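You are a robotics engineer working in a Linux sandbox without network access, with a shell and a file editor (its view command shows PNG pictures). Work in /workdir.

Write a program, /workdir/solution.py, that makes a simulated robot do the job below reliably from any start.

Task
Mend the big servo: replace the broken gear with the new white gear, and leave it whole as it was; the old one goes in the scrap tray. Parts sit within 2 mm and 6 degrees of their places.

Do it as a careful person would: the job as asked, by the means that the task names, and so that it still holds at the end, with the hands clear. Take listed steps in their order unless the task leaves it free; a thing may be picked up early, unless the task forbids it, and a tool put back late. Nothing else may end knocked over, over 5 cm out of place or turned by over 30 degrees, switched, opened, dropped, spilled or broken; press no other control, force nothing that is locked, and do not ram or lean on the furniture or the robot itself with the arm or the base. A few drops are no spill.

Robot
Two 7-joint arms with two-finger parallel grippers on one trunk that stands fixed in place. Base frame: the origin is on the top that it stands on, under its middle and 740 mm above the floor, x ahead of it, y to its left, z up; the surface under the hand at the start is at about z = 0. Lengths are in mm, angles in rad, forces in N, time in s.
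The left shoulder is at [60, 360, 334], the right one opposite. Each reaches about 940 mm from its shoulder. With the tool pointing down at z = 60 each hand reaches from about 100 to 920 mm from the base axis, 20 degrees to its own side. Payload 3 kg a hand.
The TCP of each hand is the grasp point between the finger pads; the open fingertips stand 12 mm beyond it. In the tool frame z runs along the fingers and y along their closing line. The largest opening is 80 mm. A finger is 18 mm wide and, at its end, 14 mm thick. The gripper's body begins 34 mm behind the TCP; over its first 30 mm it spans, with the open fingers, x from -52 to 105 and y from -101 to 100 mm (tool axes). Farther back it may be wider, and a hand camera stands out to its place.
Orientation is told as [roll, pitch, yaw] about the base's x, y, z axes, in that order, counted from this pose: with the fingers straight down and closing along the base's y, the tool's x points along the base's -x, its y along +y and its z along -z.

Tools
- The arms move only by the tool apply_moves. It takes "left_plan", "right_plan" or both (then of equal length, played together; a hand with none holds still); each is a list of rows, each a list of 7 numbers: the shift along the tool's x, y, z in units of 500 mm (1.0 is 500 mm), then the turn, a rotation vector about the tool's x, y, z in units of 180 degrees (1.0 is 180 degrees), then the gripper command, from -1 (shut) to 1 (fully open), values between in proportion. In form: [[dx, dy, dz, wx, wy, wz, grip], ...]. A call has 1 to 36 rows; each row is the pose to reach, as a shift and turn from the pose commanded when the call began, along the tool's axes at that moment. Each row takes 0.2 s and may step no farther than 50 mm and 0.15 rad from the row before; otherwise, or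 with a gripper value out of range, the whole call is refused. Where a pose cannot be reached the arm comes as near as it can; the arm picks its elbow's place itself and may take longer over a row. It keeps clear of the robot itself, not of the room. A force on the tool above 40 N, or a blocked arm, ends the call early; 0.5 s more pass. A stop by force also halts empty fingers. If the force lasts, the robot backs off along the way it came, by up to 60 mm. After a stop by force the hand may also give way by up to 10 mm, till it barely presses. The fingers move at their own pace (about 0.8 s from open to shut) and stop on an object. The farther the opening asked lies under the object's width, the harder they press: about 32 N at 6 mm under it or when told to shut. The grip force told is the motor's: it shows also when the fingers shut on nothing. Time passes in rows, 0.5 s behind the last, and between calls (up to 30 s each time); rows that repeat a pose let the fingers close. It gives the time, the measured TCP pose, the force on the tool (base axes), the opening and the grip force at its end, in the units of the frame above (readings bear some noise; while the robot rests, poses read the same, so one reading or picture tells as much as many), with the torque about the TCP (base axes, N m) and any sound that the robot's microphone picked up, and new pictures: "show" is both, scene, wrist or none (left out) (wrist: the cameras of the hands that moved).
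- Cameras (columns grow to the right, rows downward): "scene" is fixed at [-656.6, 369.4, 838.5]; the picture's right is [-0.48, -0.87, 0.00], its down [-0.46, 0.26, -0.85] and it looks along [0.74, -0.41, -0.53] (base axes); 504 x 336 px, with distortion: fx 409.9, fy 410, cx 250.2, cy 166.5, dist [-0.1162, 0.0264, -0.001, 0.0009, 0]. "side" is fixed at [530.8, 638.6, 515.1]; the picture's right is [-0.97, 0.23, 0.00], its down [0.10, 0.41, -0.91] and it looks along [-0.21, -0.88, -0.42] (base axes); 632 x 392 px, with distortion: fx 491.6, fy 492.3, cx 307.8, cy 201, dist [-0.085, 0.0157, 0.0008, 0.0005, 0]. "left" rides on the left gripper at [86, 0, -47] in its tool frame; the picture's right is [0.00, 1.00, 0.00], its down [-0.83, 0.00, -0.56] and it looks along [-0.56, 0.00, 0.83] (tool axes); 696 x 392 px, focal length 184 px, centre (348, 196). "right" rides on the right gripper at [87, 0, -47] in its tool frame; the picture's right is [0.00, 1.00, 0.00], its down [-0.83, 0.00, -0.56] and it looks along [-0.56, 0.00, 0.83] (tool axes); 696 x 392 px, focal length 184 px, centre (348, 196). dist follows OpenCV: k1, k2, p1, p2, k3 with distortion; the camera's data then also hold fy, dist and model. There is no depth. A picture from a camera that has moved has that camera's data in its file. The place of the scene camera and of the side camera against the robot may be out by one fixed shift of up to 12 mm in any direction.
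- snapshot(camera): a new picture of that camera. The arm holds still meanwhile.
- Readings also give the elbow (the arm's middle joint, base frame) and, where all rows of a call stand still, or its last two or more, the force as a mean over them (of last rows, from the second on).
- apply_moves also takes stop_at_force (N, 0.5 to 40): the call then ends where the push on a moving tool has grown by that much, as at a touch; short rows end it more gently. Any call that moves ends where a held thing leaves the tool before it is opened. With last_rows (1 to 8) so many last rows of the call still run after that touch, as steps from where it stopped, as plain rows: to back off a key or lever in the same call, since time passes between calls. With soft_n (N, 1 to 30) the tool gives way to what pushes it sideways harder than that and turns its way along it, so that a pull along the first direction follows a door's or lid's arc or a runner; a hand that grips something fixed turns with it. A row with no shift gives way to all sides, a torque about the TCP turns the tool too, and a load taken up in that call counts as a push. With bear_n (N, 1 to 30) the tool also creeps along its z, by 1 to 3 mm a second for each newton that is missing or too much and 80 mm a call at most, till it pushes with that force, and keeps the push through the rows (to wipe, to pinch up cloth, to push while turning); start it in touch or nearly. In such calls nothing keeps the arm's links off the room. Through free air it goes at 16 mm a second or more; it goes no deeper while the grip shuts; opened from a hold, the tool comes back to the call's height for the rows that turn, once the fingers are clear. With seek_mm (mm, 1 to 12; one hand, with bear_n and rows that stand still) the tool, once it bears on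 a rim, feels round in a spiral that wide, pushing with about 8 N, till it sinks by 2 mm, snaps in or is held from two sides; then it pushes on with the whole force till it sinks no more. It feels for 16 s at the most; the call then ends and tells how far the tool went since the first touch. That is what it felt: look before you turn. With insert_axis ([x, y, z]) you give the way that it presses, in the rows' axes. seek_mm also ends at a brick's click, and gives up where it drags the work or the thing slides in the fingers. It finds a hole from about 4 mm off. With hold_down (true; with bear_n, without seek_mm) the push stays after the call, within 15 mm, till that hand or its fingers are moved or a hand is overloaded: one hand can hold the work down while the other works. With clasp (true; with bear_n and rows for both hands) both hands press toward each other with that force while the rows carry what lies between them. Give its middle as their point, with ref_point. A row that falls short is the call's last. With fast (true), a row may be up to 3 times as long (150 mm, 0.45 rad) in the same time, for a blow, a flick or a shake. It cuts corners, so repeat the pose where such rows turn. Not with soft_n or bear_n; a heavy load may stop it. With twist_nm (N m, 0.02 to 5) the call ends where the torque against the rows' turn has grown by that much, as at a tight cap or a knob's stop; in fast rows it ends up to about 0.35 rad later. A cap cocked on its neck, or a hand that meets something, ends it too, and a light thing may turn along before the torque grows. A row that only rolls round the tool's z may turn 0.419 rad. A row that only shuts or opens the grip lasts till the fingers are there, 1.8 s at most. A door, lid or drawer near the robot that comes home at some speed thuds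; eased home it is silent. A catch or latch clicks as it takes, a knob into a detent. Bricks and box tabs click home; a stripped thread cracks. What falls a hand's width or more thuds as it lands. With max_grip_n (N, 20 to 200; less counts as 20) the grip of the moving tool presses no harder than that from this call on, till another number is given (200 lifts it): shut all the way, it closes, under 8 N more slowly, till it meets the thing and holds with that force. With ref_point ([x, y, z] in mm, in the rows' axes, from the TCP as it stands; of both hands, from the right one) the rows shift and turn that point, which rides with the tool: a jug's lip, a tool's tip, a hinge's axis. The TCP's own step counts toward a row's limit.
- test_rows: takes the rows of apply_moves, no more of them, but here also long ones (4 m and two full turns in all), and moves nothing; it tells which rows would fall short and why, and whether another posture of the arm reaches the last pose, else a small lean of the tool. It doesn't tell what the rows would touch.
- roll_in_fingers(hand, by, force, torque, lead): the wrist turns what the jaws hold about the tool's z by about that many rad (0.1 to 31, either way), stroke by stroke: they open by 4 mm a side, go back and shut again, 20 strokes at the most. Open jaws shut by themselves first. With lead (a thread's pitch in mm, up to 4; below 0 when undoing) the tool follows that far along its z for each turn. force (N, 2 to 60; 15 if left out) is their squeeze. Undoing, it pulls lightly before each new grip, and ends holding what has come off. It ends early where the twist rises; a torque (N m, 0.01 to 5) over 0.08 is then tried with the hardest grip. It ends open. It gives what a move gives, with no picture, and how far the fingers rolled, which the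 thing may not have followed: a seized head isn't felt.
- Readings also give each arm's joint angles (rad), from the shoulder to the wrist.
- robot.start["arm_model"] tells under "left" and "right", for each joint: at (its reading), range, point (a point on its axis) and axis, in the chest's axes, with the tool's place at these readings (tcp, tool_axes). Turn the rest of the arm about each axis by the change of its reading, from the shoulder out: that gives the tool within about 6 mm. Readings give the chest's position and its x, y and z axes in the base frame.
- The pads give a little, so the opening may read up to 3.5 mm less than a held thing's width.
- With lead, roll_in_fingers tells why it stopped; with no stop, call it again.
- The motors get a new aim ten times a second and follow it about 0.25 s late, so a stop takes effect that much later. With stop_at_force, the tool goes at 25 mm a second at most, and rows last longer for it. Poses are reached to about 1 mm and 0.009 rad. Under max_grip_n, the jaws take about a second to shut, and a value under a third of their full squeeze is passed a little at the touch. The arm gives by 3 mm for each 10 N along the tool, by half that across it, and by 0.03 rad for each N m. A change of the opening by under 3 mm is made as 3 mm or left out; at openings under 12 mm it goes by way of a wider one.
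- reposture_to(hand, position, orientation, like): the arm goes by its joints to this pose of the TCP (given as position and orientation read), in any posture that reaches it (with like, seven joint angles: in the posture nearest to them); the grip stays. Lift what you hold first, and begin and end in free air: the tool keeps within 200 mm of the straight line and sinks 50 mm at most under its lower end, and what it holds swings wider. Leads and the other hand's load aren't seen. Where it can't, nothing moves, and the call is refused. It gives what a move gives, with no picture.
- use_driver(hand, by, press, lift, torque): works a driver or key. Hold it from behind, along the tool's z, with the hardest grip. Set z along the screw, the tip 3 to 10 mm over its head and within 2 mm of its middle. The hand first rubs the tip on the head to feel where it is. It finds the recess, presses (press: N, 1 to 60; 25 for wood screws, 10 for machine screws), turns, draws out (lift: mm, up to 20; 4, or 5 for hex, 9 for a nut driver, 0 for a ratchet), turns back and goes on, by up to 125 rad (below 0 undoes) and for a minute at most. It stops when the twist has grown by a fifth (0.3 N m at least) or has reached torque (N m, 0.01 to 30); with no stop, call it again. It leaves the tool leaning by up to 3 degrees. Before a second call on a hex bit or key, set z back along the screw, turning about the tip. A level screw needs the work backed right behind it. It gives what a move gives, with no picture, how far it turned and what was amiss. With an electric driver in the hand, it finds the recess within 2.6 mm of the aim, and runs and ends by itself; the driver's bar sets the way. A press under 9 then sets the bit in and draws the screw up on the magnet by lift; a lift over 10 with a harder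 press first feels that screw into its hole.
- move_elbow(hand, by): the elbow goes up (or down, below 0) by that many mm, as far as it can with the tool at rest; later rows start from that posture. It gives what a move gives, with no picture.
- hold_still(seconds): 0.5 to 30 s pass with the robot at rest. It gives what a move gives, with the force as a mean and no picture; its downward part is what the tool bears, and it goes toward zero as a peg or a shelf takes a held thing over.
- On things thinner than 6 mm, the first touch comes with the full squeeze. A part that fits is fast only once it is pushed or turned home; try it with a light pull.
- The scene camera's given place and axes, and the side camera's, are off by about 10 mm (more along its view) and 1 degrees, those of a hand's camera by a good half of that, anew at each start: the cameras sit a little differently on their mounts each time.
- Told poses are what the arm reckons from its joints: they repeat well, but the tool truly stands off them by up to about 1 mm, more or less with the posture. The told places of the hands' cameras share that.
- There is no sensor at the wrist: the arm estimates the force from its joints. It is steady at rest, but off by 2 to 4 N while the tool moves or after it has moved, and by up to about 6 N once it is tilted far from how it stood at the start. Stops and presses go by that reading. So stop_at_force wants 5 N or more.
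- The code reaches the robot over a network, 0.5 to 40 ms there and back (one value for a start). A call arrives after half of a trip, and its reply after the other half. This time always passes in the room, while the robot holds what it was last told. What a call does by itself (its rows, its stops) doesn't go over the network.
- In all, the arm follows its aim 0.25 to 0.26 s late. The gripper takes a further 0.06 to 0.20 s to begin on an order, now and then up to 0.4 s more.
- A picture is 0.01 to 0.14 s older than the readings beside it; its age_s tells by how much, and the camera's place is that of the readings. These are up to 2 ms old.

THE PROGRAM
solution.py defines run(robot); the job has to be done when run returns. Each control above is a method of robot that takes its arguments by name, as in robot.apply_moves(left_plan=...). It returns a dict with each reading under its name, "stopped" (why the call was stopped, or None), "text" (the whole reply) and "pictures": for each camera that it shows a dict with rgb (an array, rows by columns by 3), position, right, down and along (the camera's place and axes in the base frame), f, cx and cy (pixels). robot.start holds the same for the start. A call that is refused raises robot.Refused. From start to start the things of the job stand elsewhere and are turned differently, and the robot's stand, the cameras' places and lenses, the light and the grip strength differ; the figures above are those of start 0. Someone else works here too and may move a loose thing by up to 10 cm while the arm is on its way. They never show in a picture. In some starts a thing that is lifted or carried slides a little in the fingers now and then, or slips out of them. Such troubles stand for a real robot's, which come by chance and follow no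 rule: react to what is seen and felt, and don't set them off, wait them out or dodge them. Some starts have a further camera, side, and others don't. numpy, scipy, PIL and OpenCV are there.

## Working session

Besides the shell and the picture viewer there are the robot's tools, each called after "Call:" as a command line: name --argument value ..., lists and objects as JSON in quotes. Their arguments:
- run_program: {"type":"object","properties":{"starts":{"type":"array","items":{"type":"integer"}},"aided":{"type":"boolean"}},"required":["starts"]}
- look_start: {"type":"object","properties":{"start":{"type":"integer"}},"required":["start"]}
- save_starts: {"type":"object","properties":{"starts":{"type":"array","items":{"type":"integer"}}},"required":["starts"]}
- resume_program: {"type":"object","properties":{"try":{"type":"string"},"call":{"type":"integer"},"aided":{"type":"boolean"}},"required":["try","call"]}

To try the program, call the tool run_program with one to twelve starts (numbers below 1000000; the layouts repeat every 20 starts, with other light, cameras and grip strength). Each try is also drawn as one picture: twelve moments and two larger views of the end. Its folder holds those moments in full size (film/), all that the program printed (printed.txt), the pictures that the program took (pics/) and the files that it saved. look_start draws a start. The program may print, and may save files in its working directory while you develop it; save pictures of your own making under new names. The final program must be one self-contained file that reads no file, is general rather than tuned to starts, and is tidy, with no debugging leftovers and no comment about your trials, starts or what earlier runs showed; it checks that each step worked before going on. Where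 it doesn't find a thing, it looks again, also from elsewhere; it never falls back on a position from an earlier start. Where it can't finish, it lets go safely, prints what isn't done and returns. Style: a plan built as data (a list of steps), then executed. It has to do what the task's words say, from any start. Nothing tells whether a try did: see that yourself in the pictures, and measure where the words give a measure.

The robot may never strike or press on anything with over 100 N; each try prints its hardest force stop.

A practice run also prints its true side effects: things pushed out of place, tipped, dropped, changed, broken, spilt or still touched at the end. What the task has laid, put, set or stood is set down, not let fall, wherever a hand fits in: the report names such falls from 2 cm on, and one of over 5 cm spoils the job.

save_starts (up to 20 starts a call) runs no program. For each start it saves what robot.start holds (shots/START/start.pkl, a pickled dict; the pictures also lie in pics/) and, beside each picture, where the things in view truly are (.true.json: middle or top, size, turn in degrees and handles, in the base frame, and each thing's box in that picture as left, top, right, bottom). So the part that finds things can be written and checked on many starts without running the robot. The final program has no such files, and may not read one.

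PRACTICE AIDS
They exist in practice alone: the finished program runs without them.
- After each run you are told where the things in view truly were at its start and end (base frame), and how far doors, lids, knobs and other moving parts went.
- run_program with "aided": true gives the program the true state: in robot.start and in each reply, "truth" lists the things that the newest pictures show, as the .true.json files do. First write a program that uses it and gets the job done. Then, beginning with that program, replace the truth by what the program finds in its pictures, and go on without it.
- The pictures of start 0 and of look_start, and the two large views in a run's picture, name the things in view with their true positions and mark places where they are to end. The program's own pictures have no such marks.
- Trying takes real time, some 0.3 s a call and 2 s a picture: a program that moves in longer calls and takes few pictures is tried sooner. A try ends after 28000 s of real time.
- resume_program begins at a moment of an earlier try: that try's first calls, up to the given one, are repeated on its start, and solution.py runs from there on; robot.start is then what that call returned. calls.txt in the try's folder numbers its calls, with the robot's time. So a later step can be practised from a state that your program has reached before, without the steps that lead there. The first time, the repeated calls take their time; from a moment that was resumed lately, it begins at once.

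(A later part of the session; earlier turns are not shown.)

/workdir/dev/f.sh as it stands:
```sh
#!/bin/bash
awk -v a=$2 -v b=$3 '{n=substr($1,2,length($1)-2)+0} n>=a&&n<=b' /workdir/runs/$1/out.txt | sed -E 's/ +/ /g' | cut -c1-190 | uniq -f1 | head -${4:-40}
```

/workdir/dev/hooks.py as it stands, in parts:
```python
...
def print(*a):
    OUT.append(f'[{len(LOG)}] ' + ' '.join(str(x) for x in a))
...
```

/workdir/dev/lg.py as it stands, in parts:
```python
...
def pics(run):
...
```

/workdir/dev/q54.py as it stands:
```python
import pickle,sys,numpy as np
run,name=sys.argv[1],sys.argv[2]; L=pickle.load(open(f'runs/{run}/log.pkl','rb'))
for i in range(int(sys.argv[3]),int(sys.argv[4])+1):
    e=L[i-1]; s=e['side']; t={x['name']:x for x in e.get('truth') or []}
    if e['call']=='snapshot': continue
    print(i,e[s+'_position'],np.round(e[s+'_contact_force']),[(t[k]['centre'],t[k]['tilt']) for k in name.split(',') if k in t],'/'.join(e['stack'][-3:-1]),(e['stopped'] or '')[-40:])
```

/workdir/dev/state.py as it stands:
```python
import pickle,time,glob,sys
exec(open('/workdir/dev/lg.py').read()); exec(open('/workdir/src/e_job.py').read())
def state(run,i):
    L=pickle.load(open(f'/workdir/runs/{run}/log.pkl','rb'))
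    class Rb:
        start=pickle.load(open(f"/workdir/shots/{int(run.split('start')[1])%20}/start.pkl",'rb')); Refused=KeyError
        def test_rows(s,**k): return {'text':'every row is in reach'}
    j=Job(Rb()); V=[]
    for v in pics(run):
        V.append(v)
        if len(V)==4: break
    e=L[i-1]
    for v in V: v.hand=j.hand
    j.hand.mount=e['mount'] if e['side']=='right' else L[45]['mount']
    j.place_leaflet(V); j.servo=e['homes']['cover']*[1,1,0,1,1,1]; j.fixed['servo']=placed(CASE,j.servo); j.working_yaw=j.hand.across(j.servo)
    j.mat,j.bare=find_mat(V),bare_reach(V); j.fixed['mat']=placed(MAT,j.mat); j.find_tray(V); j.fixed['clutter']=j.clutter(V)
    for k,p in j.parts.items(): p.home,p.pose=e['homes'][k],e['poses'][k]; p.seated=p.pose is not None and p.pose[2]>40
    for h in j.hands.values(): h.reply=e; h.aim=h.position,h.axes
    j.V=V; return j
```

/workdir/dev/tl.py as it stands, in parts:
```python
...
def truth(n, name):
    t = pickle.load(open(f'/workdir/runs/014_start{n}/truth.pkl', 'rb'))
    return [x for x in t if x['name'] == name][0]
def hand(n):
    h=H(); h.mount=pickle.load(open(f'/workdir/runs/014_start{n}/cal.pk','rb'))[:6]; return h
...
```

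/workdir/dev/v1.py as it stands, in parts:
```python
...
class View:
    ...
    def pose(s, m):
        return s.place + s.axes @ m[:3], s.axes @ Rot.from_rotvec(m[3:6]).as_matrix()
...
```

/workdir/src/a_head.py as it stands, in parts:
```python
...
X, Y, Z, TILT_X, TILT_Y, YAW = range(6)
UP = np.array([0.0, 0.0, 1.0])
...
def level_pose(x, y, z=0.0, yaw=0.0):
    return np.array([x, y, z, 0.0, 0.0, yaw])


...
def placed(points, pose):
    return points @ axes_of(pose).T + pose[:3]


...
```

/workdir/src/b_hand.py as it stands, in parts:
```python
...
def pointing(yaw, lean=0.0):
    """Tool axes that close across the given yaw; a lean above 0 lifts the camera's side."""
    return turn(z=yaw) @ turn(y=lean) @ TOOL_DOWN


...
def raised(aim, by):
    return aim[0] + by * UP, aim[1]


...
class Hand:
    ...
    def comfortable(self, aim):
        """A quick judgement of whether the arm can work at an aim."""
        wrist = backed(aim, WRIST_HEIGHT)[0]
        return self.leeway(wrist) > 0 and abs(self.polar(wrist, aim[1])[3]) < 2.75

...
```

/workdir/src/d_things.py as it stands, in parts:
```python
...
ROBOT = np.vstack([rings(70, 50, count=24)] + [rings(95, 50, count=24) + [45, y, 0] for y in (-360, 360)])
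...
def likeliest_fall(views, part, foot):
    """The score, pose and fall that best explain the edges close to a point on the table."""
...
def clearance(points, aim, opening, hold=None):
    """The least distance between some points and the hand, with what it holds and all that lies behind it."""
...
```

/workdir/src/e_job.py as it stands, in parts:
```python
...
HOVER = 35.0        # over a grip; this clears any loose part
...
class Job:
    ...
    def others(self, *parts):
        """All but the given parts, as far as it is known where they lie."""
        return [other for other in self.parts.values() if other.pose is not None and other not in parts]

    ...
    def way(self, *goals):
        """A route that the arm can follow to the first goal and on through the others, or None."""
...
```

```bash
cd /workdir && cat > dev/q55.py <<'E'
exec(open('/workdir/dev/state.py').read())
for run,i in eval(sys.argv[1]):
    j=state(run,i); p=j.parts['output gear']; V=[v for v in pics(run) if v.i<=i]
    t=[v.truth['output gear'] for v in V if 'output gear' in v.truth][-1]
    best=max((likeliest_fall(V[k:k+4],p,np.r_[t['centre'][:2],0.]) for k in (-12,-8) ),key=lambda f:f[0]); sc,pose,fall=best
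    print(run,'%.2f'%sc,pose.round(1),'servo',j.servo[:2].round(), 'leaflet', j.leaflet.round(1))
    foot=level_pose(*pose[:2],0,pose[YAW]); j.hand.opening=80
    for skew in range(0,360,30):
        aims=[(placed(np.array([0,y,z+12]),foot),pointing(pose[YAW]+math.radians(skew))) for y,z in fall.strokes[0]]
        R={k:round(min(clearance(pts,a,0) for a in aims)) for k,pts in {**j.fixed,'robot':ROBOT+300*UP,**{q.name[:5]:placed(q.shape,q.pose) for q in j.others(p)}}.items()}
        print('  ',skew,{k:v for k,v in R.items() if v<6},[bool(h.comfortable(aims[0]) and h.comfortable(aims[-1])) for h in j.hands.values()],j.way(raised(aims[0],HOVER),*aims,raised(aims[-1],HOVER)) is not None)
E
python3 dev/q55.py "[('058_start360',203),('058_start385',196)]"; dev/f.sh 058_start360 204 206 8;  dev/f.sh 058_start385 197 199 8; grep STOP runs/058_start385/out.txt; python3 dev/q54.py 058_start377 'output gear,ball bearing' 414 421 | cut -c1-150;  python3 dev/q54.py 058_start377 'output gear,ball bearing' 222 228 | cut -c1-150
```

```text
058_start360 0.35 [166.3 -14.   13.5  -2.    0.4   2.9] servo [253. -67.] leaflet [ 4.742e+02 -7.390e+01  0.000e+00  0.000e+00  0.000e+00  3.000e-01]
   0 {'servo': 0, 'brass': 3} [True, True] True
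   30 {'servo': 0, 'brass': 3} [True, True] True
   60 {'robot': -8, 'servo': 0, 'brass': 3} [True, True] True
   90 {'robot': -5, 'servo': 0, 'brass': 3} [True, True] True
   120 {'robot': -12, 'servo': 0, 'brass': 3} [False, True] False
   150 {'robot': -4} [False, True] False
   180 {'robot': -9} [True, True] True
   210 {'robot': -8} [True, True] True
   240 {'robot': -8, 'servo': 0, 'brass': 3} [True, False] True
   270 {'robot': -5, 'servo': 0, 'brass': 3} [True, False] True
   300 {'robot': -12, 'servo': 0, 'brass': 3} [True, True] True
   330 {'servo': 0, 'brass': 3} [True, True] True
058_start385 0.36 [320.2   5.1  13.5  -1.7   1.2   2.5] servo [253. -17.] leaflet [ 4.383e+02 -3.380e+01  0.000e+00  0.000e+00  0.000e+00 -2.000e-01]
   0 {'servo': 0, 'brass': 3} [True, True] True
   30 {'servo': 0, 'brass': 3} [True, True] True
   60 {'servo': 0, 'brass': 3} [True, True] True
   90 {'servo': -1, 'brass': 3, 'broke': 1} [True, True] True
   120 {'servo': -3, 'brass': 3, 'broke': 2} [False, True] False
   150 {'servo': -3, 'brass': 3, 'broke': 5} [False, True] False
   180 {'servo': 0, 'brass': 3} [True, True] True
   210 {'servo': 0, 'brass': 3} [True, True] True
   240 {'servo': 0, 'brass': 3} [True, True] True
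   270 {'servo': -1, 'brass': 3, 'broke': 1} [True, False] True
   300 {'servo': -3, 'brass': 3, 'broke': 2} [True, False] True
   330 {'servo': -3, 'brass': 3, 'broke': 5} [True, True] True
[205] fits 0 [('0.31', 0, [231.0, 91.0, 18.0])] [([169.0, -4.0, 8.0], 117), ([169.0, -5.0, 9.0], 123)]
[205] >> roll failed no hand gets at the fallen output gear [([169.0, -4.0, 8.0], 117), ([169.0, -5.0, 9.0], 123)] rel [-84. 63. 8.]
[205] Stopped: no hand gets at the fallen output gear. Not done: take the output gear off; take the brass gear off; put the broken gear in the tray; put the white gear on; put the brass gear
[198] fits 0 [('0.22', 0, [277.0, 54.0, 12.0])] [([325.0, 15.0, 8.0], 117), ([324.0, 13.0, 9.0], 121)]
[198] >> roll failed no hand gets at the fallen output gear [([325.0, 15.0, 8.0], 117), ([324.0, 13.0, 9.0], 121)] rel [74. 31. 8.]
[198] Stopped: no hand gets at the fallen output gear. Not done: take the output gear off; take the brass gear off; put the broken gear in the tray; put the white gear on; put the brass gear
[151]    STOP e tool passed its limit at 40 N (the readings are from after the stop) [380.3, 61.0, 29.8] take_off/tip/take/set_jaws/play
414 [271.7, 25.4, 36.9] [-1.  0.  1.] [] rise/move 
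415 [271.7, 25.6, 36.8] [-3. -2.  8.] [] rise/move 
416 [271.7, 25.6, 37.0] [-1.  0. -0.] [] rise/move 
417 [271.8, 25.7, 36.8] [-3. -2.  7.] [] roll/move 
418 [272.6, -4.3, 34.3] [-0.  0.  0.] [] roll/move 
419 [272.0, -23.0, 33.3] [-1.  2.  0.] [] roll/move 
420 [271.4, -23.4, 68.9] [-2.  1. -0.] [] rise/move 
421 [271.6, -23.1, 68.7] [-2.  2. -0.] [] stand_up/set_jaws 
222 [279.5, 29.7, 36.7] [-1. -1.  6.] [([278.0, 37.0, 8.0], 117), ([278.0, 35.0, 9.0], 125)] rise/move 
223 [279.1, 29.7, 36.7] [-1. -2.  8.] [([278.0, 37.0, 8.0], 117), ([278.0, 35.0, 9.0], 125)] rise/move 
224 [279.3, 29.8, 36.7] [-1. -1.  3.] [([278.0, 37.0, 8.0], 117), ([278.0, 35.0, 9.0], 125)] rise/move 
225 [279.7, 29.9, 36.7] [-1. -2.  8.] [([278.0, 37.0, 8.0], 117), ([278.0, 35.0, 9.0], 125)] roll/move 
226 [272.7, -0.3, 33.5] [-2.  1. -1.] [([276.0, 23.0, 12.0], 0), ([276.0, 23.0, 8.0], 0)] roll/move 
227 [269.5, -17.5, 33.1] [-1.  1. -1.] [([276.0, 23.0, 12.0], 0), ([276.0, 23.0, 8.0], 0)] roll/move 
228 [268.8, -17.9, 68.2] [ 1.  1. -0.] [([276.0, 23.0, 12.0], 0), ([276.0, 23.0, 8.0], 0)] rise/move 
```

```bash
cd /workdir && ls && ls src dev old && wc -l src/*
```

```text
__pycache__
dev
old
pics
runs
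shots
solution.py
src
start0
v
dev:
build.sh
calls.py
cock.py
cr.py
drops.py
e.sh
e1.py
e10.py
e11.py
e12.py
e2.py
e3.py
e4.py
e5.py
e6.py
e7.py
e8.py
e9.py
ed.py
ev.sh
f.sh
flip.py
force.py
g.sh
hooks.py
kin.py
lg.py
lib.py
lose.py
mont.py
pm.py
q1.py
q10.py
q11.py
q12.py
q13.py
q14.py
q15.py
q16.py
q17.py
q18.py
q19.py
q2.py
q20.py
q21.py
q22.py
q23.py
q24.py
q25.py
q26.py
q27.py
q28.py
q29.py
q3.py
q30.py
q31.py
q32.py
q33.py
q34.py
q4.py
q40.py
q41.py
q42.py
q43.py
q44.py
q45.py
q46.py
q47.py
q48.py
q5.py
q50.py
q51.py
q52.py
q53.py
q54.py
q55.py
q6.py
q7.py
q8.py
q9.py
s1.py
second.py
sim.py
slide.py
state.py
t1.py
t10.py
t2.py
t3.py
t4.py
t5.py
t6.py
t7.py
t8.py
t9.py
tele.sh
tl.py
topple.py
truthloc.py
v1.py

old:
hooks_ctx2.py
solution_050.py
src_033
src_034
src_036
src_040
src_042
src_048
src_049
src_053_toppled
src_ctx2
src_ctx3
src_ctx4
src_ctx5

src:
a_head.py
b_hand.py
c_vision.py
d_things.py
e_job.py
   84 src/a_head.py
  272 src/b_hand.py
  265 src/c_vision.py
  229 src/d_things.py
  626 src/e_job.py
 1476 total
```

```bash
cd /workdir && cat src/a_head.py src/b_hand.py
```

```text
"""Mend the big servo: swap its broken gear for the new white one.

The right hand and its camera do the job; the left hand helps where the right one does not reach.
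Lengths are in mm, angles in rad, forces in N. A pose is (x, y, z, tilt about x, tilt about y, yaw)
of a thing's underside; an aim is (position, axes) of a hand's tool.
"""
import contextlib
import itertools
import math
from dataclasses import dataclass

import cv2
import numpy as np
from scipy.optimize import least_squares
from scipy.spatial import cKDTree
from scipy.spatial.transform import Rotation

X, Y, Z, TILT_X, TILT_Y, YAW = range(6)
UP = np.array([0.0, 0.0, 1.0])


class Trouble(Exception):
    """A step cannot be finished."""


class Setback(Trouble):
    """A step went wrong, but may be tried again."""


# ---------------------------------------------------------------- geometry

def turn(x=0.0, y=0.0, z=0.0):
    return Rotation.from_rotvec([x, y, z]).as_matrix()


def wrap(angle):
    return (angle + math.pi) % (2 * math.pi) - math.pi


def level_pose(x, y, z=0.0, yaw=0.0):
    return np.array([x, y, z, 0.0, 0.0, yaw])


def axes_of(pose):
    return turn(pose[TILT_X], pose[TILT_Y]) @ turn(z=pose[YAW])


def placed(points, pose):
    return points @ axes_of(pose).T + pose[:3]


def within(points, pose, size):
    """Which points lie over a rectangle."""
    return (np.abs((points - pose[:3]) @ axes_of(pose))[..., :2] < np.array(size) / 2).all(-1)


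def rings(radius, *heights, count=48):
    angle = np.linspace(0, 2 * math.pi, count, endpoint=False)
    return np.vstack([np.c_[radius * np.cos(angle), radius * np.sin(angle), np.full(count, z)] for z in heights])


def lattice(xs, ys, *zs):
    return np.stack(np.meshgrid(xs, ys, zs, indexing="ij"), -1).reshape(-1, 3).astype(float)


def slab(length, width, height, pitch=6.0):
    return lattice(*(np.linspace(-side / 2, side / 2, math.ceil(side / pitch) + 1) for side in (length, width)), height)


def frame(length, width, height):
    points = slab(length, width, height, 4.0)
    return points[(np.abs(points[:, 0]) > length / 2 - 1) | (np.abs(points[:, 1]) > width / 2 - 1)]


def rounded(length, width, radius, height):
    x, y = length / 2 - radius, width / 2 - radius
    return np.vstack([rings(radius, 0, count=16) + corner for corner in lattice((-x, x), (-y, y), height)])


def grid_round(point, reach, pitch):
    span = np.arange(-reach, reach + pitch / 2, pitch)
    return lattice(span, span, 0).reshape(len(span), len(span), 3) + point


# ---------------------------------------------------------------- the hands

TOOL_DOWN = np.diag([-1.0, 1.0, -1.0])
FINGERTIP = 12.0                            # beyond the tool's point
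CAMERA = np.array([87.0, 0.0, -47.0])       # in the tool's axes
CORNERS = np.vstack([lattice((-52, 52), (-101, 101), -34), lattice(105, (-35, 35), -34)])   # of the gripper's body
WIDEST, GRIP_FORCE = 80.0, 40
WRIST_HEIGHT = 207.0                        # behind the tool's point
NEAREST, FARTHEST = 270.0, 770.0            # of the wrist from the shoulder
SIDE_ROOM, FRONT_ROOM = 145.0, 605.0        # how far an arm may stand out beside and ahead of its shoulder
REST = np.array([480.0, 0.0, 120.0])        # of the tool from the shoulder
MEETING = np.array([305.0, 0.0, 220.0])     # where one hand passes a part to the other
BALL = 55.0                                 # radius of the balls that stand for the elbow and the wrist
ROOM = 10.0                                 # kept round a hand on its way


def pointing(yaw, lean=0.0):
    """Tool axes that close across the given yaw; a lean above 0 lifts the camera's side."""
    return turn(z=yaw) @ turn(y=lean) @ TOOL_DOWN


def yaw_of(axes):
    return math.atan2(-axes[0, 1], axes[1, 1])


def raised(aim, by):
    return aim[0] + by * UP, aim[1]


def backed(aim, by):
    return aim[0] - by * aim[1][:, Z], aim[1]


def top_of(aims):
    return max(position[Z] for position, _ in aims)


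class Arm:
    """The joints and links of one arm, after the robot's own model of them."""

    def __init__(self, model, chest):
        self.zero, self.limits = np.array(model["at"]), np.array(model["range"])
        self.points, self.hinges = np.array(model["point"]) + chest, np.array(model["axis"])
        self.tool = np.array(model["tcp"]) + chest, np.array(model["tool_axes"]).T

    def skeleton(self, joints):
        """A point on the axis of each joint, these axes, and the tool's aim."""
        place, axes, points, hinges = np.zeros(3), np.eye(3), [], []
        spins = Rotation.from_rotvec(self.hinges * (joints - self.zero)[:, None]).as_matrix()
        for spin, point, hinge in zip(spins, self.points, self.hinges):
            points.append(place + axes @ point)
            hinges.append(axes @ hinge)
            place, axes = place + axes @ (point - spin @ point), axes @ spin
        return np.array(points), np.array(hinges), (place + axes @ self.tool[0], axes @ self.tool[1])

    def follow(self, joints, aims, swivel=True):
        """The joint angles at each aim, each time with the least change; the upper arm may be kept from swivelling."""
        for position, axes in aims:
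            for _ in range(6):
                points, hinges, tool = self.skeleton(joints)
                miss = np.r_[(position - tool[0]) / 1000, Rotation.from_matrix(axes @ tool[1].T).as_rotvec()]
                if np.linalg.norm(miss) < 0.002:
                    break
                rates = np.c_[np.cross(hinges, tool[0] - points) / 1000, hinges].T * [1, 1, swivel, 1, 1, 1, 1]
                joints = joints + rates.T @ np.linalg.solve(rates @ rates.T + 1e-3 * np.eye(6), miss)
            yield joints

    def to_upright(self, joints, aim):
        """The postures, a short step apart, that bring the elbow into the arm's plane while the tool stays."""
        count = round(abs(joints[2]) / 0.25 + 0.3)
        step = joints[2] / max(count, 1) * np.array([1, 0, -1, 0, 0, 0, 0])
        postures = [joints]
        for _ in range(count):
            postures += self.follow(postures[-1] + step, [aim], swivel=False)
        return postures

    def at_ease(self, joints, points=()):
        """Whether a posture is nearly upright, off the joints' stops, not about to flip the wrist over, and clear of
        the walls and of some points."""
        (shoulder, _, _, elbow, _, wrist, _), hinges, (position, axes) = self.skeleton(joints)
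        balls = np.array([elbow + 57 * hinges[3], elbow - 57 * hinges[3], (elbow + 2 * wrist) / 3,
                          wrist, wrist - 60 * hinges[5]])
        outward = np.array([1, np.sign(shoulder[Y]), 0])
        outline = np.vstack([balls + BALL * outward, position + CORNERS @ axes.T])
        return abs(joints[2]) < 0.7 and ((joints[:, None] - self.limits) * [1, -1] > 0.02).all() \
            and (abs(joints[4]) < 1.4 or joints[5] > 0.4) \
            and (((outline - shoulder) * outward)[:, :2] < [FRONT_ROOM, SIDE_ROOM]).all() \
            and np.linalg.norm(balls[:, None] - np.reshape(points, (-1, 3)), axis=-1).min(initial=1000) > BALL + ROOM


class Hand:
    """One arm with its gripper and its camera."""

    def __init__(self, robot, side):
        self.robot, self.side, self.reply = robot, side, robot.start
        self.outward = 1 if side == "left" else -1
        self.arm = Arm(robot.start["arm_model"][side], robot.start["chest position"])
        self.shoulder = self.arm.points[0, :2]
        self.resting = self.arm.points[0] + REST, pointing(0)
        self.hanging = MEETING, pointing(-self.outward)
        self.facing = MEETING, turn(x=-self.outward * math.pi / 2) @ pointing(-math.pi / 4)     # jaws crosswise
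        self.opening = min(WIDEST, self.width)
        self.aim = self.position, self.axes
        self.mount = np.zeros(6)    # shift and turn of the camera from its told place
        self.heard = ""

    @property
    def position(self):
        return np.array(self.reply[self.side + "_position"], float)

    @property
    def axes(self):
        return Rotation.from_euler("xyz", self.reply[self.side + "_orientation"]).as_matrix() @ TOOL_DOWN

    @property
    def joints(self):
        return np.array(self.reply[self.side + "_joint angles"], float)

    @property
    def force(self):
        return np.array(self.reply[self.side + "_contact_force"], float)

    @property
    def width(self):
        return self.reply[self.side + "_gripper_width"]

    def polar(self, position, axes):
        """Radius and bearing from the shoulder, height, and the wrist's turn from the middle of its range."""
        x, y = position[:2] - self.shoulder
        bearing = math.atan2(y, x)
        return np.array([math.hypot(x, y), bearing, position[2],
                         wrap(yaw_of(axes) - bearing + self.outward * math.pi / 4)])

    def across(self, pose):
        """The yaw at which the hand closes across a thing with its wrist most at ease."""
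        return min(pose[YAW] + np.array([0, math.pi]), key=lambda yaw: abs(self.polar(pose[:3], pointing(yaw))[3]))

    def leeway(self, point):
        """How far a point lies inside the area that the wrist can work over."""
        x, y = point[:2] - self.shoulder
        radius = math.hypot(x, y)
        return min(radius - NEAREST, FARTHEST - radius, FRONT_ROOM - 90 - x, SIDE_ROOM - 110 - self.outward * y)

    def comfortable(self, aim):
        """A quick judgement of whether the arm can work at an aim."""
        wrist = backed(aim, WRIST_HEIGHT)[0]
        return self.leeway(wrist) > 0 and abs(self.polar(wrist, aim[1])[3]) < 2.75

    def drawn_in(self, aim):
        """The aim at the same bearing that takes least room: near the shoulder, with the narrow side outward."""
        bearing = self.polar(*aim)[1]
        inner = self.shoulder + (NEAREST + 40) * np.array([math.cos(bearing), math.sin(bearing)])
        return np.r_[inner, aim[0][Z]], turn(z=wrap(2 * (bearing - yaw_of(aim[1]))) / 2) @ aim[1]

    def path(self, start, goal, step):
        """Aims on the way to the goal: round the shoulder, and never past the wrist's stop."""
        first = self.polar(*start)
        change = self.polar(*goal) - first
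        spin = change[1] + change[3]
        tip = Rotation.from_matrix(turn(z=-spin) @ goal[1] @ start[1].T).as_rotvec()
        length = math.hypot(change[0], change[2], change[1] * (first[0] + max(change[0], 0)))
        count = max(1, math.ceil(length / step), math.ceil((abs(spin) + np.linalg.norm(tip)) / 0.13))
        aims = []
        for share in np.arange(1, count + 1) / count:
            radius, bearing, z, _ = first + share * change
            position = np.r_[self.shoulder + radius * np.array([math.cos(bearing), math.sin(bearing)]), z]
            aims.append((position, turn(z=share * spin) @ turn(*share * tip) @ start[1]))
        return aims

    def rows(self, aims):
        position, axes = self.aim
        rows, last = [], np.zeros(3)
        for place, facing in aims:
            spin = Rotation.from_matrix(axes.T @ facing).as_rotvec()
            if np.linalg.norm(spin - last) > math.pi:    # past half a turn
                spin *= 1 - 2 * math.pi / np.linalg.norm(spin)
            rows.append(np.r_[(place - position) @ axes / 500, spin / math.pi, 2 * self.opening / WIDEST - 1].tolist())
            last = spin
        return {self.side + "_plan": rows}

    def reaches(self, aims, points):
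        """Whether the arm can pass through some aims, clear of some points and of the robot itself."""
        aims = aims[::-1][::math.ceil(len(aims) / 34)][::-1]
        postures = self.arm.follow(self.arm.to_upright(self.joints, self.aim)[-1], [self.aim, *aims], swivel=False)
        eases = [self.arm.at_ease(joints, points) for joints in postures]
        try:
            return eases[-1] and eases == sorted(eases) \
                and "every row is in reach" in self.robot.test_rows(**self.rows(aims))["text"]
        except self.robot.Refused:
            return False

    def play(self, aims, **limits):
        self.reply = self.robot.apply_moves(**self.rows(aims), **limits)
        self.heard += self.reply["text"]
        arrived = not self.reply["stopped"] and "out of reach" not in self.reply["text"] \
            and np.linalg.norm(aims[-1][0] - self.position) < 14
        self.aim = aims[-1] if arrived else (self.position, self.axes)
        return arrived

    def easy_stretch(self, aims):
        """How many of the aims the arm passes before its elbow has drifted too far."""
        return len(list(itertools.takewhile(self.arm.at_ease, self.arm.follow(self.joints, aims))))

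    def raise_elbow(self):
        position, axes = self.aim
        orientation = Rotation.from_matrix(axes @ TOOL_DOWN).as_euler("xyz")
        with contextlib.suppress(self.robot.Refused):
            for joints in self.arm.to_upright(self.joints, self.aim)[1:]:
                self.reply = self.robot.reposture_to(hand=self.side, position=position.tolist(),
                                                     orientation=orientation.tolist(), like=joints.tolist())

    def travel(self, aims):
        """Pass through some aims. False if the arm was stopped or fell short."""
        while aims:
            if not self.easy_stretch(aims[:1]):
                self.raise_elbow()
            count = max(1, self.easy_stretch(aims[:16]))
            if not self.play(aims[:count]):
                return False
            aims = aims[count:]
        return True

    def tip_to(self, goal):
        """Go straight to an aim at which the tool is tipped quite differently."""
        position, axes = self.aim
        spin = Rotation.from_matrix(goal[1] @ axes.T).as_rotvec()
        return self.travel([(position + share * (goal[0] - position), turn(*share * spin) @ axes)
                            for share in np.arange(1, 31) / 30])

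    def move(self, goal, step, **limits):
        aims = self.path(self.aim, goal, step)
        return all(self.play(aims[first:first + 22], **limits) for first in range(0, len(aims), 22))

    def rise(self, by, step=12.0):
        return self.move(raised(self.aim, by), step)

    def settle(self, goal):
        """Go to an aim close by in free air, and make up for what the joints stick."""
        arrived = self.move((self.aim[0] + goal[0] - self.position, goal[1] @ self.axes.T @ self.aim[1]), 3.0)
        for _ in range(4):
            miss = goal[0] - self.position
            if not arrived or (np.abs(miss[:2]).max() < 0.2 and abs(miss[2]) < 0.4):
                break
            arrived = self.move((self.aim[0] + 0.8 * miss, self.aim[1]), 3.0)
        return arrived

    def lower(self, z):
        """Let the tool down in short steps until it is at z or something bears it; gives the height left."""
        sag, lag = self.position[Z] - self.aim[0][Z], 0.0
        while self.aim[0][Z] + sag > z + 0.1 or lag > 1.4:
            moved = self.rise(-1.0 if lag > 1 else max(-2.1, z - sag - self.aim[0][Z]), step=0.71)
            height = self.position[Z]
            lag = height - self.aim[0][Z] - sag
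            if not moved or lag > 2.4:
                self.rise(lag)
                return height - z
        return 0.0

    def relax(self):
        """Stop pushing on what is held."""
        self.move((self.position, self.axes), 3.0)

    def set_jaws(self, opening):
        opening = min(opening, WIDEST)
        if opening != self.opening:
            self.opening = opening
            self.play([self.aim] * 3, max_grip_n=GRIP_FORCE)

    def look(self):
        return View(self.robot.snapshot(camera=self.side)["pictures"][self.side], self)
```

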